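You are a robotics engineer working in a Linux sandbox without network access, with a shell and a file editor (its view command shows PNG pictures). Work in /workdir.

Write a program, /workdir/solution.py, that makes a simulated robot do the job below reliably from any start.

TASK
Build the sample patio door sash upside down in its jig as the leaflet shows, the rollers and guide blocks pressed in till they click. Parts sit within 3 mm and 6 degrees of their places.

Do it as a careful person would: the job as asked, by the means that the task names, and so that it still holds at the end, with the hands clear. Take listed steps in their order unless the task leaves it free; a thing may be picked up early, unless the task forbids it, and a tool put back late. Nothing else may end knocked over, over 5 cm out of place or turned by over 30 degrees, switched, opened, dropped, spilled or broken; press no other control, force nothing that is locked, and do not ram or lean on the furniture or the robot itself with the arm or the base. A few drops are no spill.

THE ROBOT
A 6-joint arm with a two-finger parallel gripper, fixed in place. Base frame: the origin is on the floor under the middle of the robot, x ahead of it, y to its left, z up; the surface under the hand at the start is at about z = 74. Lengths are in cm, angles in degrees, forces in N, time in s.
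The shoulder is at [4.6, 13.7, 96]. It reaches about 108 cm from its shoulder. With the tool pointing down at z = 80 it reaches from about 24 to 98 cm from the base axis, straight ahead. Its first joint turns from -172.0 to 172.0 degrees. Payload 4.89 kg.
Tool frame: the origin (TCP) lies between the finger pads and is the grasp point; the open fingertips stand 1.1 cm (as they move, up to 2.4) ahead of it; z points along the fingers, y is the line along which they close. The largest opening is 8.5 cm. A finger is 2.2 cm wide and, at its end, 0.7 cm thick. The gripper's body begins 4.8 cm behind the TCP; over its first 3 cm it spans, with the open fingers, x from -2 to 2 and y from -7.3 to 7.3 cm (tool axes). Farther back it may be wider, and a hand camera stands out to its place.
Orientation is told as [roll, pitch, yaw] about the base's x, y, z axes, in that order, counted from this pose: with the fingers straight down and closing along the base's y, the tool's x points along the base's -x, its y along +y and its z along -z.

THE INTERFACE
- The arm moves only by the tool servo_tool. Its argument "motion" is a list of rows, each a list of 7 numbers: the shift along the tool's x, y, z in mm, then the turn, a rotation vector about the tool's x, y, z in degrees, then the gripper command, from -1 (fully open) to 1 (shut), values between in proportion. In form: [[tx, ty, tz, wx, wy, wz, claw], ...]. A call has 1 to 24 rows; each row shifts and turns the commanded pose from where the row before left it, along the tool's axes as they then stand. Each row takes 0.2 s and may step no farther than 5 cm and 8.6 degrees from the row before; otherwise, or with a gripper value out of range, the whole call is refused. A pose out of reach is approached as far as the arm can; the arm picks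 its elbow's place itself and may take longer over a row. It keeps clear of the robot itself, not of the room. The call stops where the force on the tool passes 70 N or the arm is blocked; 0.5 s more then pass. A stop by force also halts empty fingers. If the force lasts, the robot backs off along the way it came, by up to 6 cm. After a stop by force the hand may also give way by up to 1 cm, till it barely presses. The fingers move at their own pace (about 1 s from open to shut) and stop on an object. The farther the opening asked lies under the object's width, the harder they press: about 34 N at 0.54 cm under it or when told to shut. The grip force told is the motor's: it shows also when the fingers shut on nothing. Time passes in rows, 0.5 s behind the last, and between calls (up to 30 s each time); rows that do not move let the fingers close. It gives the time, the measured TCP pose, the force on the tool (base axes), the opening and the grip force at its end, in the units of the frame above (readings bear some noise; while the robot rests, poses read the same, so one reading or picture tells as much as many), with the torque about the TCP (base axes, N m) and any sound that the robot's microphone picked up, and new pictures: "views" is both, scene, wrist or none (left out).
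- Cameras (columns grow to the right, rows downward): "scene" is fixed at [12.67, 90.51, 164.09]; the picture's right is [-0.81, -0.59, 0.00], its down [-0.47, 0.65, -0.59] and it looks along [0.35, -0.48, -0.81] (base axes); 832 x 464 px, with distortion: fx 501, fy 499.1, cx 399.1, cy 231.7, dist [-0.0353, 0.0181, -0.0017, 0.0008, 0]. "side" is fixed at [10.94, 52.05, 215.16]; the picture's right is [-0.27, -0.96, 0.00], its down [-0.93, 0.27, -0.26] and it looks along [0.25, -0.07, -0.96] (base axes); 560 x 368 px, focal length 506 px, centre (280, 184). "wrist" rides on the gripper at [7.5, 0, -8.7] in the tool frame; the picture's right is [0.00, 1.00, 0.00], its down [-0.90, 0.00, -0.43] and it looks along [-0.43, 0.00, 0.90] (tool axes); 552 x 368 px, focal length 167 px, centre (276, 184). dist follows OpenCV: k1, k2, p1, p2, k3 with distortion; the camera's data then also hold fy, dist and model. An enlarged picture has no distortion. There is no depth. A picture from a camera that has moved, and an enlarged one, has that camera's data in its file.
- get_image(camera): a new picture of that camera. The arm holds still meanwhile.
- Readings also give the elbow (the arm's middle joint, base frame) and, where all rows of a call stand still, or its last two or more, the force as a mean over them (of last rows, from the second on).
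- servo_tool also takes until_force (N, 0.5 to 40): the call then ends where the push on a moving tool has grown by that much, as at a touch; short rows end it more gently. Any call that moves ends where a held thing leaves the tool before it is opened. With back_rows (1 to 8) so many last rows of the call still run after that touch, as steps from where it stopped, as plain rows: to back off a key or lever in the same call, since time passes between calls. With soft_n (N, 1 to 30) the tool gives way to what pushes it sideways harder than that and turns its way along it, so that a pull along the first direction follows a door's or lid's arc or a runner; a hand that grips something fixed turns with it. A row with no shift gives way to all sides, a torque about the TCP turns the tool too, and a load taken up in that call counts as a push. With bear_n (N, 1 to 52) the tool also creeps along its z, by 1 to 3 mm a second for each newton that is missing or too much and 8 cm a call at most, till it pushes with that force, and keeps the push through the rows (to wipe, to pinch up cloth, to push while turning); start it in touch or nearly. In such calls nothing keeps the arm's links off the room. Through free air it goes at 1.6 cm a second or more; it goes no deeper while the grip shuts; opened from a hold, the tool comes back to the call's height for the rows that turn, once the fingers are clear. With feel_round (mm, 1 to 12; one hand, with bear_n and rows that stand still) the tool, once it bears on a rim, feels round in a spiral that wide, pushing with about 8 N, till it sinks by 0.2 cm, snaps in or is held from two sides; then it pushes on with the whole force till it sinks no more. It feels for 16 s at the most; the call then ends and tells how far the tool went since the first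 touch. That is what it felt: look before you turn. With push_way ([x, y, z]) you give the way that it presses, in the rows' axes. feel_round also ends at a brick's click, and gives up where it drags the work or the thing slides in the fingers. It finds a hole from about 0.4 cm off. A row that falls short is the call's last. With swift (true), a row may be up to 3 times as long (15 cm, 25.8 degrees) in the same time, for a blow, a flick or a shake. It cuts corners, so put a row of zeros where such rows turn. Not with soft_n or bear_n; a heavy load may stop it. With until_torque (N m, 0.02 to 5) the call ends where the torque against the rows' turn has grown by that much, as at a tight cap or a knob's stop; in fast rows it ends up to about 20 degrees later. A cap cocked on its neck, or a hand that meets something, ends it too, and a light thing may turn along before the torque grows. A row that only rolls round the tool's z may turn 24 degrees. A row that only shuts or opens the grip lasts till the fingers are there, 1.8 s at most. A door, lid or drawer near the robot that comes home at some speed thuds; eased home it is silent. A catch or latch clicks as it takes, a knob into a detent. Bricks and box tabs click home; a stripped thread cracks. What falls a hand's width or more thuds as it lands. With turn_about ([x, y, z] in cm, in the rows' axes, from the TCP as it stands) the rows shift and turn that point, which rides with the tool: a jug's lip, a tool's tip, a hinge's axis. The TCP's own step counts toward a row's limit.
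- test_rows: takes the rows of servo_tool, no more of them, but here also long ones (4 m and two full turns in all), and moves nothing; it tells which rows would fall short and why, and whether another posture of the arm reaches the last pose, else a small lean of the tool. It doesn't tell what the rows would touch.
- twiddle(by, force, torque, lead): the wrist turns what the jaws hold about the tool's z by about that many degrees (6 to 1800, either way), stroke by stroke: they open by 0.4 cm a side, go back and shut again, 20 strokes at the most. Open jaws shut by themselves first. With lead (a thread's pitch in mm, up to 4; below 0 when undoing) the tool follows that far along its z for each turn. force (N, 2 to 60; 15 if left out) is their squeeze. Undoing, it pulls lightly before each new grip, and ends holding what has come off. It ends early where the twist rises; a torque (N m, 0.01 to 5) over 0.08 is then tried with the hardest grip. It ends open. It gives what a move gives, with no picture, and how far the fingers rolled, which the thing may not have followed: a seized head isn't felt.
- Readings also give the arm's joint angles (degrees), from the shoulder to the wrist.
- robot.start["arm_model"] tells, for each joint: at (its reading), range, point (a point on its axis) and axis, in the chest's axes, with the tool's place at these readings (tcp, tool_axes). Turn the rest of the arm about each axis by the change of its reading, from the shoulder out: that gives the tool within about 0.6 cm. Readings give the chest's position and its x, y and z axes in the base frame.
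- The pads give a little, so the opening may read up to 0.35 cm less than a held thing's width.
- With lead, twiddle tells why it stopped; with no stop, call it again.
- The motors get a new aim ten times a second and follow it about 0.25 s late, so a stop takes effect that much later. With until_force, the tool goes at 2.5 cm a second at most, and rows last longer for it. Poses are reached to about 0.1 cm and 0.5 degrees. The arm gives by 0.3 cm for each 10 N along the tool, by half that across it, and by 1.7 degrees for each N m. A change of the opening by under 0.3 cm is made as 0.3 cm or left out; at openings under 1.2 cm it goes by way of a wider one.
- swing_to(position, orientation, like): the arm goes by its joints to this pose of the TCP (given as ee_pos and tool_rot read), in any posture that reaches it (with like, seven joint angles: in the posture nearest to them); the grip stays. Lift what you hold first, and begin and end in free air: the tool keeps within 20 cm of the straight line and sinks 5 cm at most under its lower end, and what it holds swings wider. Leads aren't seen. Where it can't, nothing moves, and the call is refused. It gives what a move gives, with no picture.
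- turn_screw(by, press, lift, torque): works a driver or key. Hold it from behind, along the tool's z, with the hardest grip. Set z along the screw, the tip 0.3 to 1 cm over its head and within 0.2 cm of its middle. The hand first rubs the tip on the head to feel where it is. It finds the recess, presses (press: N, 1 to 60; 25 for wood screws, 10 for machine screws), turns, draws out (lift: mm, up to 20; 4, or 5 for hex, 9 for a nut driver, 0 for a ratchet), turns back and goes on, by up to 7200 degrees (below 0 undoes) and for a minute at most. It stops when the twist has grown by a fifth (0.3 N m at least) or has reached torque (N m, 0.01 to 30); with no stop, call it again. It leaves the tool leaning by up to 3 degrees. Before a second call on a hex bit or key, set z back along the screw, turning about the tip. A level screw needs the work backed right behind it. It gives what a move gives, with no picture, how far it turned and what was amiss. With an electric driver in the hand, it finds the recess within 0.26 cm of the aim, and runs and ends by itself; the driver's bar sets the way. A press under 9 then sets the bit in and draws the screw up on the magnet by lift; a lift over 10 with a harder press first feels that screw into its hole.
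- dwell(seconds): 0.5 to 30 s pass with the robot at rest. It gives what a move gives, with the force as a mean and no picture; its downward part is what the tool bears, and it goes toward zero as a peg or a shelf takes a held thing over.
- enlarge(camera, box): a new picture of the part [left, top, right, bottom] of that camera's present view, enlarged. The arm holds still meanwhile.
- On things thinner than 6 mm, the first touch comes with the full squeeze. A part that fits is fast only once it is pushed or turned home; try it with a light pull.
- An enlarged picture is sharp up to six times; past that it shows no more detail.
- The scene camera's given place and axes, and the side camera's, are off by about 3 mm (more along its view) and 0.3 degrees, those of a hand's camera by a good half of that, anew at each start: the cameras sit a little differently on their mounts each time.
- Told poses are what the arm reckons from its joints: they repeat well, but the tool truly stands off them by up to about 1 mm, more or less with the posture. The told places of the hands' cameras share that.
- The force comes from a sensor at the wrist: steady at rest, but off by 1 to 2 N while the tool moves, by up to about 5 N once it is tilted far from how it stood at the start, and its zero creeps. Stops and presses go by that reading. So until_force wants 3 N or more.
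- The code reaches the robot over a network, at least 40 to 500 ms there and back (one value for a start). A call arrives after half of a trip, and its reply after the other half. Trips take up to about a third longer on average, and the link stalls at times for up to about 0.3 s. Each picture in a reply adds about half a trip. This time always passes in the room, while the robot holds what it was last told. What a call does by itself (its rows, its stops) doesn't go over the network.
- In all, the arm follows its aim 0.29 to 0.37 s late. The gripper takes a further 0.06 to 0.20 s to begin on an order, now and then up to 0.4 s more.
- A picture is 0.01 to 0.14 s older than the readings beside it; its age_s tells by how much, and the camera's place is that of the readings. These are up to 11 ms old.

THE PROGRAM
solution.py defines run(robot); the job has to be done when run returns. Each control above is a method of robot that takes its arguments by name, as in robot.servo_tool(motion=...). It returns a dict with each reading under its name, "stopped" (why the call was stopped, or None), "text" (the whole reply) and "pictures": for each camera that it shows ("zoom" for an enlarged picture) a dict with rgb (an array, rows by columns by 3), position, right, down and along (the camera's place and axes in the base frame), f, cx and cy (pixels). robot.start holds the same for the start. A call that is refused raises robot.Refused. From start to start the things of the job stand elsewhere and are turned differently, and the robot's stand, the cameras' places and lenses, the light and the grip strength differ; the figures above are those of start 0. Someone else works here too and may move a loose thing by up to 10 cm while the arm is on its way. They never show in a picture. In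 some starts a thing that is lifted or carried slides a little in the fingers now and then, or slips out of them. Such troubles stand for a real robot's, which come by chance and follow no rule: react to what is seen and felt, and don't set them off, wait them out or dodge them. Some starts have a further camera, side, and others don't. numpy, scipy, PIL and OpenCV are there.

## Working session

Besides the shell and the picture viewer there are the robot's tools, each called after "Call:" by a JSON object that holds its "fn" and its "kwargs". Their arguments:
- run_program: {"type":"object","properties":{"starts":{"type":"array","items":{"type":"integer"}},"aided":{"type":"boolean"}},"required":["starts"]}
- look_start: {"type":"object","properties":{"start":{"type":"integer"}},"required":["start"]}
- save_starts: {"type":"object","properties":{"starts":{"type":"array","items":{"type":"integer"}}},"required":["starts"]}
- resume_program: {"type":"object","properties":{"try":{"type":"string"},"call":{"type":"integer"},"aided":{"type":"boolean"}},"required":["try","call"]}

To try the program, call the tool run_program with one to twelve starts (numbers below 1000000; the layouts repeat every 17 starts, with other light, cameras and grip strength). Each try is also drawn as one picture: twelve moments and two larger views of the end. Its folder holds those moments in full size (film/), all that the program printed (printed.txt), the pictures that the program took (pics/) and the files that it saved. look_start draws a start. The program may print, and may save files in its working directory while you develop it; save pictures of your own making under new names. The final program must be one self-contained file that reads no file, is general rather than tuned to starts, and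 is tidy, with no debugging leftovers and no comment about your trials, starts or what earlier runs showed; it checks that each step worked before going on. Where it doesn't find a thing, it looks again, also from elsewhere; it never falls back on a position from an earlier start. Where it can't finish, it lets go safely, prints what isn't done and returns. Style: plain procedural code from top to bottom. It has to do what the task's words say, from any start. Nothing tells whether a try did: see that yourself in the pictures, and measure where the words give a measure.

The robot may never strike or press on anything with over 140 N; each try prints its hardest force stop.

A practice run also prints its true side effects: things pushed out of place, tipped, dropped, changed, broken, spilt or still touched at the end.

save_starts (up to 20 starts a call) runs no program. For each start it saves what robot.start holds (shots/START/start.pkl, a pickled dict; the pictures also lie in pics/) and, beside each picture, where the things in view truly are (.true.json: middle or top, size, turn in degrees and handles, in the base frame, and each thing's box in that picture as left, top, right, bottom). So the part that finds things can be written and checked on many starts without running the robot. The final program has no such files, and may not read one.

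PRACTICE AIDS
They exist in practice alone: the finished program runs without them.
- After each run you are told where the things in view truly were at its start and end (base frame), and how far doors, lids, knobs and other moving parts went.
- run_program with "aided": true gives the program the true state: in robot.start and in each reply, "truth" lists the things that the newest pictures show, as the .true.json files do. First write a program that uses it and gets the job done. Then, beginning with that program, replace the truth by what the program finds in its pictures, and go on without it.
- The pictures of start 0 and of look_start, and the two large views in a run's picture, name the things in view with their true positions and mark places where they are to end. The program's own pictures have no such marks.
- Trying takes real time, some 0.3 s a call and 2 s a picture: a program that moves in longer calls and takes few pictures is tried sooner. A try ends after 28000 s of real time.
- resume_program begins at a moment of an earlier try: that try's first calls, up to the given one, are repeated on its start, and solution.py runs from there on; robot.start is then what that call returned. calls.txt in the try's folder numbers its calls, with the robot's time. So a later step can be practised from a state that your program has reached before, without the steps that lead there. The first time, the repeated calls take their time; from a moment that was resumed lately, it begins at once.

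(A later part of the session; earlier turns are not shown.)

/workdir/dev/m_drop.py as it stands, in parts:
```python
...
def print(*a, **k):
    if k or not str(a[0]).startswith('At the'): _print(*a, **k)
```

Call:
{"fn": "run_program", "kwargs": {"starts": [177,178,179,180,181,182,183,184,185,186,187,188]}}

```text
start 177: the program ran to its end; ended at 847 s after 383 calls; force stops 0; side effects: none; picture: runs/081_start177/film.png
truly, at the start (base frame, cm): head rail middle [50.1, 59.4, 75.6], turned -87.0 degrees; corner peg middle [55.9, 55.6, 76.5], turned -33.0 degrees; corner peg middle [55.6, 64.6, 76.5], turned 164.0 degrees; corner peg middle [55.6, 38.6, 76.5], turned -144.0 degrees; corner peg middle [54.3, 43.8, 76.5], turned 27.0 degrees; sash stile middle [48.3, 21.2, 80.0], turned 82.0 degrees; sash stile middle [47.8, 4.9, 80.0], turned 86.0 degrees; acrylic pane middle [68.7, 60.0, 81.5], turned -90.0 degrees; roller rail middle [54.2, 21.8, 76.2], turned -86.0 degrees; dust seal middle [67.1, -4.7, 75.2], turned 165.0 degrees; sash roller middle [47.5, 14.9, 74.7], turned -167.0 degrees; guide block middle [76.5, 17.8, 75.1], turned 139.0 degrees; sash roller middle [70.0, 7.9, 74.7], turned 115.0 degrees; guide block middle [72.0, 15.9, 75.1], turned 159.0 degrees; track brush middle [68.7, -20.3, 78.3], turned -90.0 degrees; oil bottle middle [72.0, -14.3, 78.9], turned -90.0 degrees
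truly, at the end (base frame, cm): head rail middle [63.5, 32.6, 76.4], turned -90.0 degrees; corner peg middle [63.4, 22.7, 89.9], turned -90.0 degrees; corner peg middle [63.5, 42.5, 89.9], turned 180.0 degrees; corner peg middle [63.5, 22.7, 77.9], turned -179.0 degrees; corner peg middle [63.5, 42.5, 77.9], turned 0.0 degrees; sash stile middle [63.4, 22.7, 84.0], turned 91.0 degrees; sash stile middle [63.5, 42.5, 84.0], turned -90.0 degrees; acrylic pane middle [63.5, 32.6, 83.9], turned -90.0 degrees; roller rail middle [63.4, 32.7, 92.2], turned -90.0 degrees; dust seal middle [63.5, 32.6, 94.4], turned -90.0 degrees; sash roller middle [63.4, 27.2, 93.9], turned -90.0 degrees; guide block middle [63.4, 22.8, 94.3], turned -180.0 degrees; sash roller middle [63.4, 38.2, 93.9], turned 89.0 degrees; guide block middle [63.5, 42.6, 94.3], turned -180.0 degrees; leaflet middle [81.7, 53.0, 88.7], turned -94.0 degrees; pane holder middle [69.0, 60.0, 75.5], turned -90.0 degrees
The sash is built.

start 178: the program ran to its end; ended at 823 s after 354 calls; force stops 0; side effects: none; picture: runs/081_start178/film.png
truly, at the start (base frame, cm): head rail middle [64.2, 58.8, 75.6], turned -92.0 degrees; corner peg middle [68.7, 72.0, 76.5], turned -116.0 degrees; corner peg middle [56.0, 59.4, 76.5], turned -29.0 degrees; corner peg middle [81.2, 48.7, 76.5], turned -17.0 degrees; corner peg middle [77.4, 73.8, 76.5], turned 136.0 degrees; sash stile middle [86.1, 25.0, 80.0], turned 151.0 degrees; sash stile middle [74.9, 9.8, 80.0], turned -147.0 degrees; acrylic pane middle [75.8, 62.3, 81.5], turned -99.0 degrees; roller rail middle [62.5, 34.2, 76.2], turned -103.0 degrees; dust seal middle [58.0, 19.3, 75.2], turned -143.0 degrees;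 sash roller middle [84.7, 3.1, 74.7], turned 137.0 degrees; guide block middle [87.4, 13.0, 75.1], turned 103.0 degrees; sash roller middle [80.6, 17.7, 74.7], turned 109.0 degrees; guide block middle [57.0, 13.6, 75.1], turned -40.0 degrees; track brush middle [78.7, -15.3, 78.3], turned -90.0 degrees; oil bottle middle [82.0, -9.3, 78.9], turned -90.0 degrees
truly, at the end (base frame, cm): head rail middle [73.5, 37.5, 76.4], turned -90.0 degrees; corner peg middle [73.5, 27.6, 89.9], turned -91.0 degrees; corner peg middle [73.6, 47.4, 77.9], turned -90.0 degrees; corner peg middle [73.5, 27.5, 77.9], turned 0.0 degrees; corner peg middle [73.6, 47.4, 89.9], turned 180.0 degrees; sash stile middle [73.6, 47.3, 84.0], turned -90.0 degrees; sash stile middle [73.5, 27.5, 84.0], turned 90.0 degrees; acrylic pane middle [73.5, 37.5, 83.9], turned -90.0 degrees; roller rail middle [73.6, 37.5, 92.2], turned -91.0 degrees; dust seal middle [73.6, 37.5, 94.4], turned -91.0 degrees; sash roller middle [73.6, 43.0, 93.9], turned 89.0 degrees; guide block middle [73.5, 27.6, 94.3], turned 90.0 degrees; sash roller middle [73.5, 32.0, 93.9], turned 89.0 degrees; guide block middle [73.7, 47.4, 94.3], turned -90.0 degrees; leaflet middle [92.1, 58.7, 88.7], turned -91.0 degrees; pane holder middle [76.1, 62.3, 75.5], turned -99.0 degrees
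The sash is built.

start 179: the program ran to its end; ended at 1072 s after 451 calls; force stops 0; side effects: none; picture: runs/081_start179/film.png
truly, at the start (base frame, cm): head rail middle [48.4, 43.7, 75.6], turned 90.0 degrees; corner peg middle [58.9, 60.5, 76.5], turned -52.0 degrees; corner peg middle [55.2, 70.6, 76.5], turned 152.0 degrees; corner peg middle [49.4, 74.1, 76.5], turned 155.0 degrees; corner peg middle [54.2, 63.8, 76.5], turned 54.0 degrees; sash stile middle [69.4, 22.1, 80.0], turned -55.0 degrees; sash stile middle [66.3, 10.9, 80.0], turned -177.0 degrees; acrylic pane middle [66.0, 64.1, 81.5], turned -97.0 degrees; roller rail middle [53.6, 40.1, 76.2], turned -88.0 degrees; dust seal middle [76.6, 8.0, 75.2], turned -166.0 degrees; sash roller middle [56.0, 18.3, 74.7], turned -135.0 degrees; guide block middle [74.1, 14.4, 75.1], turned 105.0 degrees; sash roller middle [78.1, 26.3, 74.7], turned -130.0 degrees; guide block middle [53.7, 11.2, 75.1], turned 37.0 degrees
truly, at the end (base frame, cm): head rail middle [63.5, 37.5, 76.4], turned 90.0 degrees; corner peg middle [63.6, 27.6, 89.9], turned -90.0 degrees; corner peg middle [63.6, 47.4, 89.9], turned 90.0 degrees; corner peg middle [63.6, 47.4, 77.9], turned 90.0 degrees; corner peg middle [63.6, 27.6, 77.9], turned 0.0 degrees; sash stile middle [63.6, 47.4, 84.0], turned -90.0 degrees; sash stile middle [63.6, 27.6, 84.0], turned 90.0 degrees; acrylic pane middle [63.6, 37.5, 83.9], turned -90.0 degrees; roller rail middle [63.6, 37.5, 92.2], turned -90.0 degrees; dust seal middle [63.6, 37.5, 94.4], turned -90.0 degrees; sash roller middle [63.6, 32.0, 93.9], turned 90.0 degrees; guide block middle [63.6, 27.6, 94.3], turned 90.0 degrees; sash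 roller middle [63.6, 43.0, 93.9], turned 89.0 degrees; guide block middle [63.7, 47.4, 94.3], turned 90.0 degrees; leaflet middle [81.7, 55.8, 88.7], turned -92.0 degrees; pane holder middle [66.3, 64.1, 75.5], turned -97.0 degrees
At the first stile: the arm was stopped on its way.
At the second guide block: the guide block is not where it was.
At the dust seal: the dust seal slipped out of the fingers.
The sash is built.

start 180: the program ran to its end; ended at 829 s after 366 calls; force stops 0; side effects: none; picture: runs/081_start180/film.png
truly, at the start (base frame, cm): head rail middle [52.3, 65.4, 75.6], turned -85.0 degrees; corner peg middle [62.2, 62.8, 76.5], turned 110.0 degrees; corner peg middle [58.5, 68.1, 76.5], turned 171.0 degrees; corner peg middle [60.7, 55.2, 76.5], turned 107.0 degrees; corner peg middle [68.3, 19.9, 76.5], turned -49.0 degrees; sash stile middle [59.0, 38.6, 80.0], turned 122.0 degrees; sash stile middle [61.7, -3.5, 80.0], turned 123.0 degrees; acrylic pane middle [75.3, 62.4, 81.5], turned -83.0 degrees; roller rail middle [52.5, 40.2, 76.2], turned -98.0 degrees; dust seal middle [77.3, 36.2, 75.2], turned 140.0 degrees; sash roller middle [58.6, 19.4, 74.7], turned -61.0 degrees; guide block middle [78.0, 22.4, 75.1], turned -33.0 degrees; sash roller middle [70.2, 12.7, 74.7], turned 50.0 degrees; guide block middle [63.4, 9.2, 75.1], turned 110.0 degrees; pane holder middle [75.5, 62.5, 75.5], turned -83.0 degrees; leaflet middle [88.1, 57.9, 88.7], turned -91.0 degrees
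truly, at the end (base frame, cm): head rail middle [68.5, 37.6, 76.4], turned -90.0 degrees; corner peg middle [68.4, 47.5, 77.9], turned 90.0 degrees; corner peg middle [68.4, 27.7, 89.9], turned 180.0 degrees; corner peg middle [68.4, 27.7, 77.9], turned 90.0 degrees; corner peg middle [68.4, 47.5, 89.9], turned 0.0 degrees; sash stile middle [68.4, 27.7, 84.0], turned 91.0 degrees; sash stile middle [68.4, 47.5, 84.0], turned -90.0 degrees; acrylic pane middle [68.4, 37.7, 83.9], turned -90.0 degrees; roller rail middle [68.4, 37.6, 92.2], turned -90.0 degrees; dust seal middle [68.4, 37.6, 94.4], turned 91.0 degrees; sash roller middle [68.4, 43.1, 93.9], turned 90.0 degrees; guide block middle [68.4, 27.7, 94.3], turned 0.0 degrees; sash roller middle [68.4, 32.1, 93.9], turned 90.0 degrees; guide block middle [68.4, 47.5, 94.3], turned 90.0 degrees; leaflet middle [88.1, 57.9, 88.7], turned -91.0 degrees; pane holder middle [75.5, 62.5, 75.5], turned -83.0 degrees
The sash is built.

start 181: the program ran to its end; ended at 915 s after 415 calls; force stops 0; side effects: none; picture: runs/081_start181/film.png
truly, at the start (base frame, cm): head rail middle [54.1, 70.6, 75.6], turned -91.0 degrees; corner peg middle [66.6, 79.9, 76.5], turned 123.0 degrees; corner peg middle [77.2, 55.6, 76.5], turned 80.0 degrees; corner peg middle [49.4, 59.4, 76.5], turned -90.0 degrees; corner peg middle [71.9, 81.1, 76.5], turned 69.0 degrees; sash stile middle [61.6, 7.3, 80.0], turned 117.0 degrees; sash stile middle [90.8, 34.0, 80.0], turned 66.0 degrees; acrylic pane middle [63.6, 68.2, 81.5], turned -122.0 degrees; roller rail middle [55.7, 44.8, 76.2], turned -106.0 degrees; dust seal middle [56.2, 11.2, 75.2], turned 8.0 degrees; sash roller middle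 [70.9, 21.4, 74.7], turned -61.0 degrees; guide block middle [62.1, 20.4, 75.1], turned -2.0 degrees; sash roller middle [81.0, 37.1, 74.7], turned 100.0 degrees; guide block middle [72.8, 15.4, 75.1], turned -70.0 degrees; oil bottle middle [77.0, -4.3, 78.9], turned -90.0 degrees; track brush middle [73.7, -10.3, 78.3], turned -90.0 degrees
truly, at the end (base frame, cm): head rail middle [68.5, 42.5, 76.4], turned -90.0 degrees; corner peg middle [68.4, 32.6, 89.9], turned 0.0 degrees; corner peg middle [68.4, 32.6, 77.9], turned 90.0 degrees; corner peg middle [68.5, 52.4, 77.9], turned -90.0 degrees; corner peg middle [68.4, 52.4, 89.9], turned 90.0 degrees; sash stile middle [68.4, 32.7, 84.0], turned 90.0 degrees; sash stile middle [68.4, 52.4, 84.0], turned -90.0 degrees; acrylic pane middle [68.4, 42.5, 83.9], turned -90.0 degrees; roller rail middle [68.4, 42.6, 92.2], turned -90.0 degrees; dust seal middle [68.5, 42.5, 94.4], turned 90.0 degrees; sash roller middle [68.4, 37.1, 93.9], turned 90.0 degrees; guide block middle [68.5, 52.5, 94.3], turned 0.0 degrees; sash roller middle [68.5, 48.1, 93.9], turned 90.0 degrees; guide block middle [68.4, 32.7, 94.3], turned -90.0 degrees; leaflet middle [87.7, 63.4, 88.7], turned -90.0 degrees; pane holder middle [63.8, 68.0, 75.5], turned -122.0 degrees
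The sash is built.

start 182: the program ran to its end; ended at 1068 s after 474 calls; force stops 0; side effects: none; picture: runs/081_start182/film.png
truly, at the start (base frame, cm): head rail middle [54.0, 65.6, 75.6], turned -93.0 degrees; corner peg middle [59.6, 61.0, 76.5], turned -40.0 degrees; corner peg middle [59.4, 41.0, 76.5], turned 33.0 degrees; corner peg middle [66.6, 52.7, 76.5], turned 156.0 degrees; corner peg middle [67.3, 72.3, 76.5], turned 27.0 degrees; sash stile middle [56.5, 34.0, 80.0], turned 103.0 degrees; sash stile middle [70.0, 14.3, 80.0], turned -66.0 degrees; acrylic pane middle [74.4, 62.7, 81.5], turned -90.0 degrees; roller rail middle [83.8, 24.7, 76.2], turned 47.0 degrees; dust seal middle [81.1, 5.5, 75.2], turned -47.0 degrees; sash roller middle [64.6, 3.8, 74.7], turned -41.0 degrees; guide block middle [56.9, 14.8, 75.1], turned 43.0 degrees; sash roller middle [50.3, 36.3, 74.7], turned 104.0 degrees; guide block middle [61.5, 11.8, 75.1], turned 162.0 degrees; oil bottle middle [77.0, -9.3, 78.9], turned -90.0 degrees; track brush middle [73.7, -15.3, 78.3], turned -90.0 degrees
truly, at the end (base frame, cm): head rail middle [68.5, 37.6, 76.4], turned -90.0 degrees; corner peg middle [68.5, 47.5, 77.9], turned -90.0 degrees; corner peg middle [68.5, 47.5, 89.9], turned 0.0 degrees; corner peg middle [68.5, 27.7, 77.9], turned -180.0 degrees; corner peg middle [68.5, 27.7, 89.9], turned -90.0 degrees; sash stile middle [68.5, 27.8, 84.0], turned 90.0 degrees; sash stile middle [68.6, 47.5, 84.0], turned -90.0 degrees; acrylic pane middle [68.5, 37.6, 83.9], turned -90.0 degrees; roller rail middle [68.5, 37.6, 92.2], turned 90.0 degrees; dust seal middle [68.6, 37.6, 94.4], turned -90.0 degrees; sash roller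 middle [68.5, 43.1, 93.9], turned 90.0 degrees; guide block middle [68.6, 27.7, 94.3], turned 89.0 degrees; sash roller middle [68.6, 32.1, 93.9], turned 90.0 degrees; guide block middle [68.5, 47.5, 94.3], turned -180.0 degrees; leaflet middle [87.0, 57.4, 88.7], turned -92.0 degrees; pane holder middle [74.7, 62.7, 75.5], turned -90.0 degrees
At the second lower peg: the corner peg slipped out of the fingers.
At the second stile: the stile slipped out of the fingers.
At the second upper peg: the corner peg slipped out of the fingers.
The sash is built.

start 183: the program ran to its end; ended at 852 s after 418 calls; force stops 0; side effects: none; picture: runs/081_start183/film.png
truly, at the start (base frame, cm): head rail middle [54.6, 71.9, 75.6], turned -90.0 degrees; corner peg middle [63.6, 65.4, 76.5], turned 13.0 degrees; corner peg middle [67.0, 70.1, 76.5], turned -156.0 degrees; corner peg middle [59.4, 77.8, 76.5], turned 119.0 degrees; corner peg middle [68.7, 65.5, 76.5], turned -152.0 degrees; sash stile middle [80.0, 16.6, 80.0], turned -86.0 degrees; sash stile middle [74.7, 51.5, 80.0], turned -105.0 degrees; acrylic pane middle [73.4, 79.5, 81.5], turned -89.0 degrees; roller rail middle [55.8, 41.3, 76.2], turned -98.0 degrees; dust seal middle [61.2, 24.2, 75.2], turned -98.0 degrees; sash roller middle [58.2, 16.7, 74.7], turned -174.0 degrees; guide block middle [72.2, 25.6, 75.1], turned 126.0 degrees; sash roller middle [86.5, 38.6, 74.7], turned 110.0 degrees; guide block middle [66.1, 30.4, 75.1], turned -156.0 degrees; track brush middle [73.7, -5.3, 78.3], turned -90.0 degrees; oil bottle middle [77.0, 0.7, 78.9], turned -90.0 degrees
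truly, at the end (base frame, cm): head rail middle [68.5, 47.5, 76.4], turned -90.0 degrees; corner peg middle [68.6, 37.5, 89.9], turned -179.0 degrees; corner peg middle [68.4, 57.3, 89.9], turned 90.0 degrees; corner peg middle [68.5, 37.5, 77.9], turned -180.0 degrees; sash stile middle [68.4, 57.3, 84.0], turned -90.0 degrees; sash stile middle [68.5, 37.5, 84.0], turned 92.0 degrees; acrylic pane middle [68.5, 47.4, 83.9], turned -90.0 degrees; roller rail middle [68.5, 47.4, 92.2], turned -90.0 degrees; dust seal middle [68.5, 47.4, 94.4], turned 90.0 degrees; sash roller middle [68.6, 41.9, 93.9], turned 91.0 degrees; guide block middle [68.6, 37.5, 94.3], turned 92.0 degrees; sash roller middle [68.5, 52.9, 93.9], turned 91.0 degrees; guide block middle [68.4, 57.3, 94.3], turned -90.0 degrees; leaflet middle [86.1, 67.5, 88.7], turned -92.0 degrees
At the dust seal: the dust seal slipped out of the fingers.
The sash is built.

start 184: the program ran to its end; ended at 763 s after 380 calls; force stops 0; side effects: none; picture: runs/081_start184/film.png
truly, at the start (base frame, cm): head rail middle [50.5, 66.2, 75.6], turned -91.0 degrees; corner peg middle [61.4, 54.7, 76.5], turned 154.0 degrees; corner peg middle [65.5, 55.3, 76.5], turned -13.0 degrees; corner peg middle [52.7, 49.6, 76.5], turned 68.0 degrees; corner peg middle [69.4, 38.8, 76.5], turned 59.0 degrees; sash stile middle [66.9, 13.3, 80.0], turned -98.0 degrees; sash stile middle [49.7, 16.7, 80.0], turned -126.0 degrees; acrylic pane middle [64.8, 69.1, 81.5], turned -87.0 degrees; roller rail middle [51.5, 33.3, 76.2], turned 97.0 degrees; dust seal middle [75.2, 5.8, 75.2], turned 113.0 degrees; sash roller middle [48.5, 10.1, 74.7], turned 71.0 degrees; guide block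 middle [84.1, 14.9, 75.1], turned 137.0 degrees; sash roller middle [57.3, 12.9, 74.7], turned 3.0 degrees; guide block middle [55.5, 2.6, 75.1], turned -39.0 degrees; track brush middle [68.7, -15.3, 78.3], turned -90.0 degrees; oil bottle middle [72.0, -9.3, 78.9], turned -90.0 degrees
truly, at the end (base frame, cm): head rail middle [63.5, 37.5, 76.4], turned -90.0 degrees; corner peg middle [63.5, 27.7, 89.9], turned 90.0 degrees; corner peg middle [63.6, 47.5, 89.9], turned 0.0 degrees; corner peg middle [63.6, 47.5, 77.9], turned 90.0 degrees; corner peg middle [63.5, 27.7, 77.9], turned 90.0 degrees; sash stile middle [63.6, 47.5, 84.0], turned -90.0 degrees; sash stile middle [63.5, 27.7, 84.0], turned 90.0 degrees; acrylic pane middle [63.6, 37.6, 83.9], turned -90.0 degrees; roller rail middle [63.6, 37.5, 92.2], turned 90.0 degrees; dust seal middle [63.5, 37.5, 94.4], turned 90.0 degrees; sash roller middle [63.5, 32.0, 93.9], turned 90.0 degrees; guide block middle [63.6, 47.4, 94.3], turned 179.0 degrees; sash roller middle [63.6, 43.0, 93.9], turned 90.0 degrees; guide block middle [63.5, 27.6, 94.3], turned -1.0 degrees; leaflet middle [81.0, 52.2, 88.7], turned -87.0 degrees; pane holder middle [65.1, 69.1, 75.5], turned -87.0 degrees
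At the head rail: the head rail is not where it was.
The sash is built.

start 185: the program ran to its end; ended at 912 s after 404 calls; force stops 0; side effects: none; picture: runs/081_start185/film.png
truly, at the start (base frame, cm): head rail middle [64.6, 53.3, 75.6], turned -86.0 degrees; corner peg middle [67.5, 36.8, 76.5], turned -174.0 degrees; corner peg middle [70.7, 62.5, 76.5], turned 157.0 degrees; corner peg middle [72.9, 71.9, 76.5], turned 4.0 degrees; corner peg middle [69.8, 44.6, 76.5], turned 144.0 degrees; sash stile middle [98.7, 2.3, 80.0], turned -154.0 degrees; sash stile middle [69.1, 28.3, 80.0], turned -130.0 degrees; acrylic pane middle [83.1, 61.0, 81.5], turned -98.0 degrees; roller rail middle [63.6, 24.1, 76.2], turned -91.0 degrees; dust seal middle [90.9, 28.3, 75.2], turned -1.0 degrees; sash roller middle [69.1, 9.2, 74.7], turned -102.0 degrees; guide block middle [68.8, -0.1, 75.1], turned -17.0 degrees; sash roller middle [91.7, 8.4, 74.7], turned -79.0 degrees; guide block middle [71.2, 16.5, 75.1], turned -34.0 degrees
truly, at the end (base frame, cm): head rail middle [78.5, 32.6, 76.4], turned -90.0 degrees; corner peg middle [78.5, 22.7, 89.9], turned -180.0 degrees; corner peg middle [78.5, 42.5, 77.9], turned -180.0 degrees; corner peg middle [78.5, 42.5, 89.9], turned 0.0 degrees; corner peg middle [78.5, 22.6, 77.9], turned 90.0 degrees; sash stile middle [78.5, 42.5, 84.0], turned -90.0 degrees; sash stile middle [78.5, 22.6, 84.0], turned 91.0 degrees; acrylic pane middle [78.5, 32.6, 83.9], turned -90.0 degrees; roller rail middle [78.5, 32.6, 92.2], turned -90.0 degrees; dust seal middle [78.5, 32.6, 94.4], turned -90.0 degrees; sash roller middle [78.5, 38.1, 93.9], turned 90.0 degrees; guide block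 middle [78.5, 22.7, 94.3], turned -1.0 degrees; sash roller middle [78.5, 27.1, 93.9], turned 90.0 degrees; guide block middle [78.5, 42.5, 94.3], turned 1.0 degrees; leaflet middle [97.9, 52.5, 88.7], turned -90.0 degrees; pane holder middle [83.3, 61.0, 75.5], turned -98.0 degrees
At the second roller: the roller slipped out of the fingers.
The sash is built.

start 186: the program ran to its end; ended at 829 s after 380 calls; force stops 0; side effects: none; picture: runs/081_start186/film.png
truly, at the start (base frame, cm): head rail middle [51.9, 63.6, 75.6], turned 104.0 degrees; corner peg middle [60.3, 67.7, 76.5], turned -102.0 degrees; corner peg middle [69.2, 41.5, 76.5], turned -139.0 degrees; corner peg middle [60.6, 59.8, 76.5], turned 71.0 degrees; corner peg middle [59.2, 78.0, 76.5], turned -80.0 degrees; sash stile middle [56.2, 34.4, 80.0], turned 160.0 degrees; sash stile middle [74.1, -0.1, 80.0], turned -86.0 degrees; acrylic pane middle [69.2, 65.2, 81.5], turned -93.0 degrees; roller rail middle [48.1, 30.3, 76.2], turned -93.0 degrees; dust seal middle [67.5, 10.2, 75.2], turned 110.0 degrees; sash roller middle [50.3, 13.2, 74.7], turned 8.0 degrees; guide block middle [74.3, 22.2, 75.1], turned 100.0 degrees; sash roller middle [61.6, 5.4, 74.7], turned 40.0 degrees; guide block middle [79.1, 24.7, 75.1], turned 9.0 degrees
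truly, at the end (base frame, cm): head rail middle [63.5, 37.6, 76.4], turned 90.0 degrees; corner peg middle [63.5, 47.5, 77.9], turned -90.0 degrees; corner peg middle [63.5, 27.6, 77.9], turned -180.0 degrees; corner peg middle [63.5, 27.6, 89.9], turned 90.0 degrees; corner peg middle [63.5, 47.4, 89.9], turned -90.0 degrees; sash stile middle [63.5, 27.6, 84.0], turned 90.0 degrees; sash stile middle [63.5, 47.5, 84.0], turned -90.0 degrees; acrylic pane middle [63.5, 37.5, 83.9], turned -90.0 degrees; roller rail middle [63.5, 37.5, 92.2], turned -90.0 degrees; dust seal middle [63.4, 37.5, 94.4], turned 90.0 degrees; sash roller middle [63.5, 32.0, 93.9], turned 89.0 degrees; guide block middle [63.5, 27.6, 94.3], turned 91.0 degrees; sash roller middle [63.5, 43.0, 93.9], turned -91.0 degrees; guide block middle [63.5, 47.4, 94.3], turned 0.0 degrees; leaflet middle [82.2, 54.4, 88.7], turned -94.0 degrees; pane holder middle [69.4, 65.2, 75.5], turned -93.0 degrees
At the second roller: the roller slipped out of the fingers.
The sash is built.

start 187: the program ran to its end; ended at 856 s after 400 calls; force stops 0; side effects: none; picture: runs/081_start187/film.png
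truly, at the start (base frame, cm): head rail middle [46.0, 69.7, 75.6], turned -92.0 degrees; corner peg middle [51.1, 71.7, 76.5], turned 2.0 degrees; corner peg middle [50.3, 53.8, 76.5], turned 32.0 degrees; corner peg middle [41.0, 56.9, 76.5], turned -129.0 degrees; corner peg middle [64.7, 80.7, 76.5], turned 114.0 degrees; sash stile middle [62.5, 19.0, 80.0], turned -43.0 degrees; sash stile middle [67.4, 34.1, 80.0], turned 73.0 degrees; acrylic pane middle [57.2, 67.4, 81.5], turned -90.0 degrees; roller rail middle [43.3, 39.2, 76.2], turned -97.0 degrees; dust seal middle [43.3, 3.6, 75.2], turned -63.0 degrees; sash roller middle [48.5, 21.9, 74.7], turned -135.0 degrees; guide block middle [64.1, 24.6, 75.1], turned 112.0 degrees; sash roller middle [78.2, 35.8, 74.7], turned -90.0 degrees; guide block middle [49.2, 15.1, 75.1], turned 136.0 degrees
truly, at the end (base frame, cm): head rail middle [58.5, 42.5, 76.4], turned -90.0 degrees; corner peg middle [58.6, 32.6, 89.9], turned 0.0 degrees; corner peg middle [58.5, 52.5, 77.9], turned 0.0 degrees; corner peg middle [58.6, 32.6, 77.9], turned 180.0 degrees; corner peg middle [58.6, 52.5, 89.9], turned 90.0 degrees; sash stile middle [58.6, 52.5, 84.0], turned -90.0 degrees; sash stile middle [58.6, 32.6, 84.0], turned 90.0 degrees; acrylic pane middle [58.5, 42.6, 83.9], turned -90.0 degrees; roller rail middle [58.5, 42.5, 92.2], turned -90.0 degrees; dust seal middle [58.5, 42.5, 94.4], turned -90.0 degrees; sash roller middle [58.6, 37.0, 93.9], turned 91.0 degrees; guide block middle [58.6, 32.6, 94.3], turned 91.0 degrees; sash roller middle [58.5, 48.0, 93.9], turned 90.0 degrees; guide block middle [58.5, 52.4, 94.3], turned -180.0 degrees; leaflet middle [76.4, 61.9, 88.7], turned -90.0 degrees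; pane holder middle [57.4, 67.4, 75.5], turned -90.0 degrees
The sash is built.

start 188: the program ran to its end; ended at 775 s after 367 calls; force stops 0; side effects: none; picture: runs/081_start188/film.png
truly, at the start (base frame, cm): head rail middle [50.6, 76.7, 75.6], turned 83.0 degrees; corner peg middle [45.1, 73.8, 76.5], turned -115.0 degrees; corner peg middle [57.6, 78.8, 76.5], turned 100.0 degrees; corner peg middle [45.3, 49.2, 76.5], turned -143.0 degrees; corner peg middle [53.1, 40.8, 76.5], turned 173.0 degrees; sash stile middle [50.4, 47.7, 80.0], turned 116.0 degrees; sash stile middle [70.0, 20.8, 80.0], turned 102.0 degrees; acrylic pane middle [64.1, 74.6, 81.5], turned -94.0 degrees; roller rail middle [44.1, 34.2, 76.2], turned -95.0 degrees; dust seal middle [78.2, 17.4, 75.2], turned -78.0 degrees; sash roller middle [49.4, 16.3, 74.7], turned 65.0 degrees; guide block middle [73.5, 36.6, 75.1], turned 131.0 degrees; sash roller middle [57.1, 17.3, 74.7], turned -7.0 degrees; guide block middle [58.2, 26.0, 75.1], turned 56.0 degrees
truly, at the end (base frame, cm): head rail middle [58.5, 47.6, 76.4], turned 90.0 degrees; corner peg middle [58.5, 57.5, 77.9], turned -90.0 degrees; corner peg middle [58.5, 57.5, 89.9], turned 90.0 degrees; corner peg middle [58.5, 37.7, 89.9], turned -180.0 degrees; corner peg middle [58.5, 37.7, 77.9], turned -180.0 degrees; sash stile middle [58.5, 37.7, 84.0], turned 91.0 degrees; sash stile middle [58.5, 57.5, 84.0], turned -90.0 degrees; acrylic pane middle [58.5, 47.7, 83.9], turned -90.0 degrees; roller rail middle [58.5, 47.7, 92.2], turned -90.0 degrees; dust seal middle [58.5, 47.6, 94.4], turned -90.0 degrees; sash roller middle [58.5, 42.2, 93.9], turned 90.0 degrees; guide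 block middle [58.5, 57.6, 94.3], turned 179.0 degrees; sash roller middle [58.5, 53.2, 93.9], turned 90.0 degrees; guide block middle [58.5, 37.8, 94.3], turned 91.0 degrees; leaflet middle [76.1, 64.2, 88.7], turned -91.0 degrees; pane holder middle [64.4, 74.6, 75.5], turned -94.0 degrees
The sash is built.
```

```bash
cd /workdir && cmp solution.py dev/solution_080.py && echo same && wc -l solution.py && python3 -c "import ast;ast.parse(open('solution.py').read());print('ok')" && grep -n -E "open\(|DEV|truth|pickle|imwrite|\.save\(" solution.py; ls runs | tail -30; ls runs/081_start183 runs/081_start183/film; echo; cat runs/081_start183/printed.txt; echo ------; cat runs/081_start179/printed.txt
```

```text
same
2076 solution.py
ok
078_start161
078_start162
078_start163
078_start164
079_start134
079_start164
080_start165
080_start166
080_start167
080_start168
080_start169
080_start170
080_start171
080_start172
080_start173
080_start174
080_start175
080_start176
081_start177
081_start178
081_start179
081_start180
081_start181
081_start182
081_start183
081_start184
081_start185
081_start186
081_start187
081_start188
runs/081_start183:
calls.txt
film
film.png
pics
printed.txt
solution.py

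runs/081_start183/film:
00_0s.png
01_29s.png
02_100s.png
03_127s.png
04_164s.png
05_205s.png
06_289s.png
07_361s.png
08_446s.png
09_557s.png
10_764s.png
11_852s.png

At the dust seal: the dust seal slipped out of the fingers.
The sash is built.
------
At the first stile: the arm was stopped on its way.
At the second guide block: the guide block is not where it was.
At the dust seal: the dust seal slipped out of the fingers.
The sash is built.
```

View /workdir/runs/081_start183/film.png

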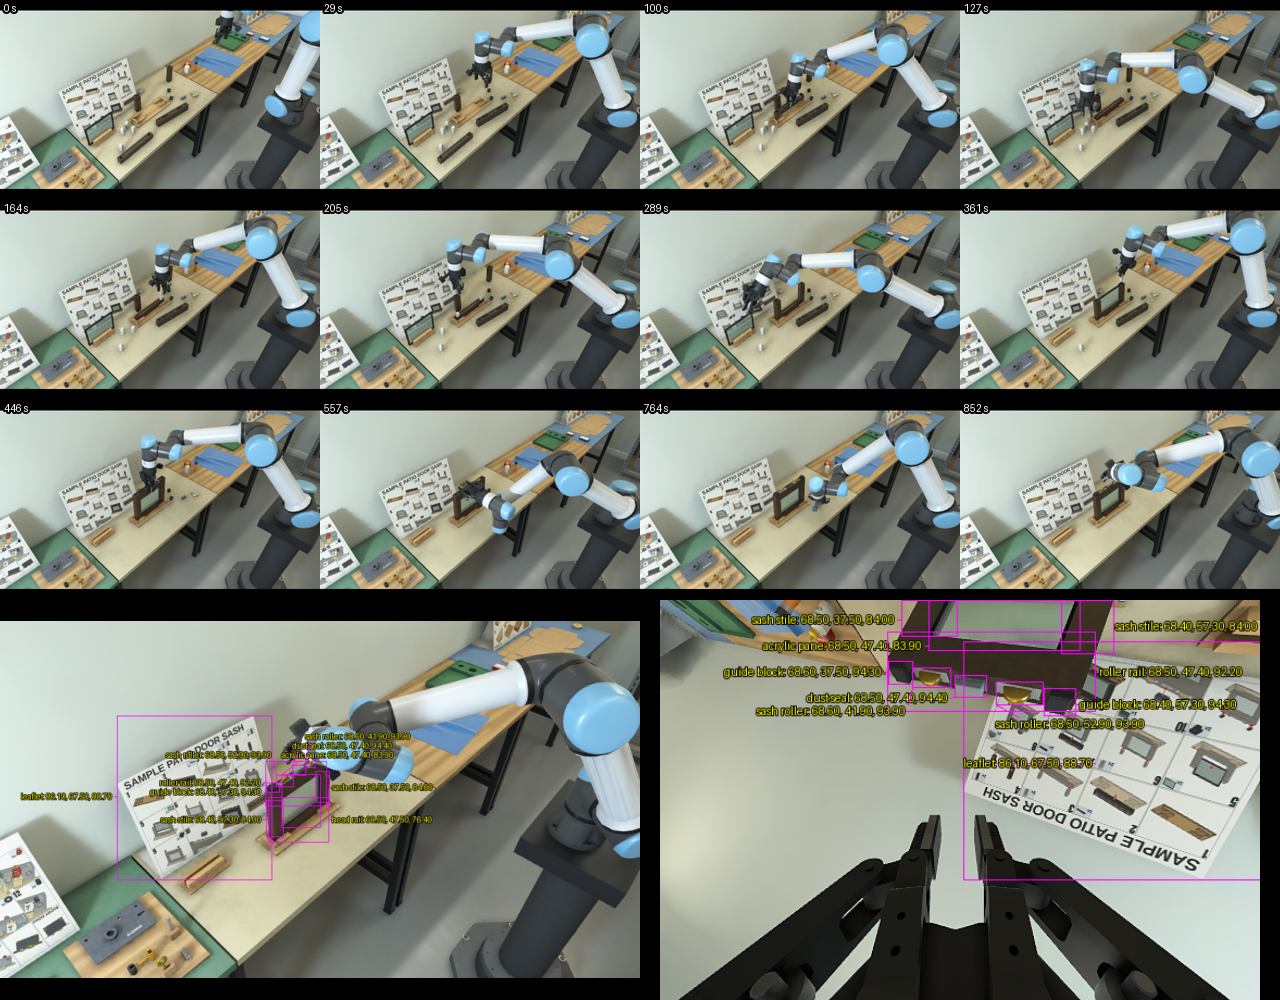

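```bash
cd /workdir && head -90 runs/081_start179/calls.txt | cut -c1-220; ls runs/081_start183/pics | wc -l; ls runs/081_start183/pics | head -60
```

```text
1 4.5 s servo_tool
2 5.0 s enlarge
3 8.0 s servo_tool
4 8.5 s enlarge
5 11.4 s servo_tool
6 12.0 s enlarge
7 14.9 s servo_tool
8 15.5 s enlarge
9 18.2 s servo_tool
10 18.7 s enlarge
11 21.5 s servo_tool
12 21.9 s enlarge
13 24.4 s servo_tool
14 24.9 s enlarge
15 27.6 s servo_tool
16 28.0 s enlarge
17 33.9 s servo_tool
18 34.4 s enlarge
19 38.4 s servo_tool
20 38.9 s enlarge
21 42.9 s servo_tool
22 43.3 s enlarge
23 47.3 s servo_tool
24 47.8 s enlarge
25 80.2 s servo_tool
26 81.9 s servo_tool
27 87.1 s servo_tool
28 88.9 s servo_tool
29 89.4 s enlarge
30 91.3 s servo_tool
31 94.3 s servo_tool
32 96.0 s servo_tool
33 97.6 s servo_tool
34 100.7 s servo_tool
35 104.1 s servo_tool
36 105.8 s servo_tool
37 106.3 s enlarge
38 108.1 s servo_tool
39 109.8 s servo_tool
40 113.3 s servo_tool
41 115.7 s servo_tool
42 117.8 s servo_tool
43 120.3 s servo_tool
44 122.0 s servo_tool
45 122.5 s enlarge
46 126.6 s servo_tool
47 129.3 s servo_tool
48 133.9 s servo_tool
49 135.7 s servo_tool
50 136.1 s enlarge
51 138.1 s servo_tool
52 141.0 s servo_tool
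53 142.7 s servo_tool
54 144.3 s servo_tool
55 146.9 s servo_tool
56 161.0 s servo_tool
57 162.7 s servo_tool
58 163.2 s enlarge
59 164.9 s servo_tool
60 166.6 s servo_tool
61 170.2 s servo_tool
62 173.2 s servo_tool
63 175.1 s servo_tool
64 177.5 s servo_tool
65 179.2 s servo_tool
66 179.7 s enlarge
67 182.7 s servo_tool
68 186.3 s servo_tool
69 191.0 s servo_tool
70 192.8 s servo_tool
71 193.2 s enlarge
72 195.1 s servo_tool
73 198.1 s servo_tool
74 200.0 s servo_tool
75 201.5 s servo_tool
76 206.1 s servo_tool
77 209.3 s servo_tool
78 211.0 s servo_tool
79 211.6 s enlarge
80 213.2 s servo_tool
81 215.0 s servo_tool
82 218.6 s servo_tool
83 221.6 s servo_tool
84 223.7 s servo_tool
85 226.0 s servo_tool
86 227.7 s servo_tool
87 228.2 s enlarge
88 230.9 s servo_tool
89 234.8 s servo_tool
90 236.6 s servo_tool
158
000_scene.json
000_scene.png
000_side.json
000_side.png
000_wrist.json
000_wrist.png
002_zoom.json
002_zoom.png
005_zoom.json
005_zoom.png
007_zoom.json
007_zoom.png
009_zoom.json
009_zoom.png
012_zoom.json
012_zoom.png
014_zoom.json
014_zoom.png
017_zoom.json
017_zoom.png
019_zoom.json
019_zoom.png
022_zoom.json
022_zoom.png
024_zoom.json
024_zoom.png
027_zoom.json
027_zoom.png
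029_zoom.json
029_zoom.png
037_zoom.json
037_zoom.png
048_zoom.json
048_zoom.png
058_zoom.json
058_zoom.png
064_zoom.json
064_zoom.png
073_zoom.json
073_zoom.png
082_zoom.json
082_zoom.png
096_zoom.json
096_zoom.png
105_zoom.json
105_zoom.png
114_zoom.json
114_zoom.png
119_zoom.json
119_zoom.png
120_zoom.json
120_zoom.png
130_zoom.json
130_zoom.png
131_zoom.json
131_zoom.png
141_zoom.json
141_zoom.png
142_zoom.json
142_zoom.png
```

```bash
cd /workdir && python3 -c "
from PIL import Image
import glob
fs=['runs/081_start183/film/00_0s.png','runs/081_start183/film/04_164s.png','runs/081_start183/film/05_205s.png','runs/081_start183/film/06_289s.png','runs/081_start183/film/07_361s.png','runs/081_start183/film/08_446s.png']
ims=[Image.open(f).convert('RGB') for f in fs]
print(ims[0].size)
W,H=ims[0].size
out=Image.new('RGB',(1500,840))
for i,im in enumerate(ims):
    c=im.crop((int(.22*W),int(.3*H),int(.66*W),int(.96*H))).resize((500,420),Image.LANCZOS)
    out.paste(c,((i%3)*500,(i//3)*420))
out.save('/tmp/p183.png')
"; sed -n 90,140p runs/081_start179/calls.txt | cut -c1-200 | grep -v -E "servo_tool$|enlarge$"; grep -n "stopped on its way" -B22 -A6 solution.py | head -90
```

```text
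(640, 400)
487-    costs = np.outer((1, 1.25 if loaded else 10, 100, 1000), costs)
488-    for tier, k in zip(*np.unravel_index(costs.argsort(None), costs.shape)):
489-        way, margin = ways[k].tolist(), (3.0, 1.5, 0.7, 0.15)[tier]
490-        if all(clear(a, b, margin) for a, b in [*zip(way, way), way[:2], *zip(way[::-1][1:], way[::-1])]):
491-            return [nodes[node] for node, _ in itertools.groupby(way)]
492-    return None
493-
494-
495-def travel(goal):
496-    """Goes to a pose along a clear way; slowly and by feel where it is tight or leads down among the things."""
497-    carried, around = carried_boxes(), obstacles()
498-    corners = route(arm.aim, goal, carried, around)
499-    if corners is None:
500-        raise Trouble('no clear way for the arm')
501-    legs = [sweep(a, b, 3 if arm.load else 4.2) for a, b in zip(corners, corners[1:])]
502-    joints = np.vstack([corners[0]] + [rows for leg in legs for rows in (leg[1:], leg[-1])])
503-    boxes = arm_boxes(joints, carried)
504-    heights = lowest(boxes) - world.top
505-    wary = (clearance(boxes, around)[1:] < 1.2) | ((heights[1:] < 13) & (np.diff(heights) < -0.3))
506-    poses = zip(link_frames(joints[1:])[3], wary | np.r_[False, wary[:-1]])
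507-    for slowly, stretch in itertools.groupby(poses, key=lambda item: item[1]):
508-        if not follow([pose for pose, _ in stretch], **(dict(until_force=12) if slowly else {})):
509:            raise Trouble('the arm was stopped on its way')
510-
511-
512-# ---------------------------------------------------------------- pictures
513-
514-NOMINAL_MOUNT = frame((7.5, 0, -8.75), (0, -25.5, 0)) @ turned(z=90)
515-
```

View /tmp/p183.png

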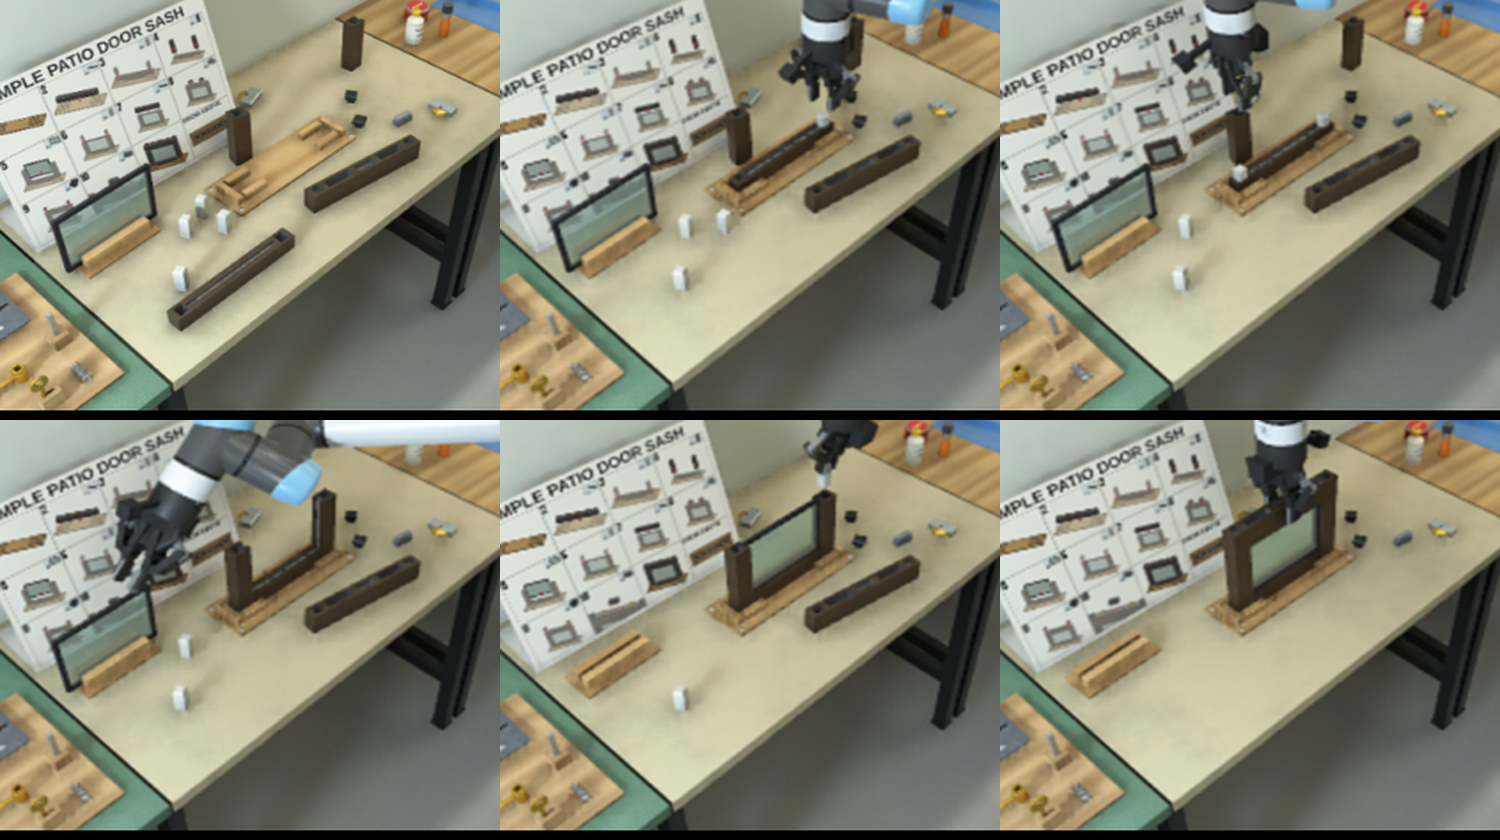

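```bash
cd /workdir && for d in runs/080_* runs/081_*; do cmp -s $d/solution.py solution.py || echo "DIFFERENT $d"; echo "$(basename $d): $(tr '\n' '|' < $d/printed.txt)"; done; echo; echo slips $(cat runs/08[01]_*/printed.txt | grep -c "slipped") in $(grep -l slipped runs/08[01]_*/printed.txt | wc -l); echo moved $(cat runs/08[01]_*/printed.txt | grep -c "not where") in $(grep -l "not where" runs/08[01]_*/printed.txt | wc -l); echo built $(grep -l "The sash is built" runs/08[01]_*/printed.txt | wc -l)
```

```text
080_start165: At the roller rail: the roller rail is not where it was.|At the roller rail: the roller rail slipped out of the fingers.|At the first roller: the roller slipped out of the fingers.|The sash is built.|
080_start166: The sash is built.|
080_start167: At the second guide block: the guide block is not where it was.|The sash is built.|
080_start168: The sash is built.|
080_start169: At the second upper peg: the corner peg slipped out of the fingers.|The sash is built.|
080_start170: At the second roller: the roller slipped out of the fingers.|At the second roller: the roller is not where it was.|The sash is built.|
080_start171: At the second stile: the stile slipped out of the fingers.|The sash is built.|
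080_start172: The sash is built.|
080_start173: The sash is built.|
080_start174: The sash is built.|
080_start175: At the second stile: the stile slipped out of the fingers.|At the pane: the pane slipped out of the fingers.|At the second upper peg: the corner peg is not where it was.|The sash is built.|
080_start176: The sash is built.|
081_start177: The sash is built.|
081_start178: The sash is built.|
081_start179: At the first stile: the arm was stopped on its way.|At the second guide block: the guide block is not where it was.|At the dust seal: the dust seal slipped out of the fingers.|The sash is built.|
081_start180: The sash is built.|
081_start181: The sash is built.|
081_start182: At the second lower peg: the corner peg slipped out of the fingers.|At the second stile: the stile slipped out of the fingers.|At the second upper peg: the corner peg slipped out of the fingers.|The sash is built.|
081_start183: At the dust seal: the dust seal slipped out of the fingers.|The sash is built.|
081_start184: At the head rail: the head rail is not where it was.|The sash is built.|
081_start185: At the second roller: the roller slipped out of the fingers.|The sash is built.|
081_start186: At the second roller: the roller slipped out of the fingers.|The sash is built.|
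081_start187: The sash is built.|
081_start188: The sash is built.|

slips 14 in 10
moved 6 in 6
built 24
```

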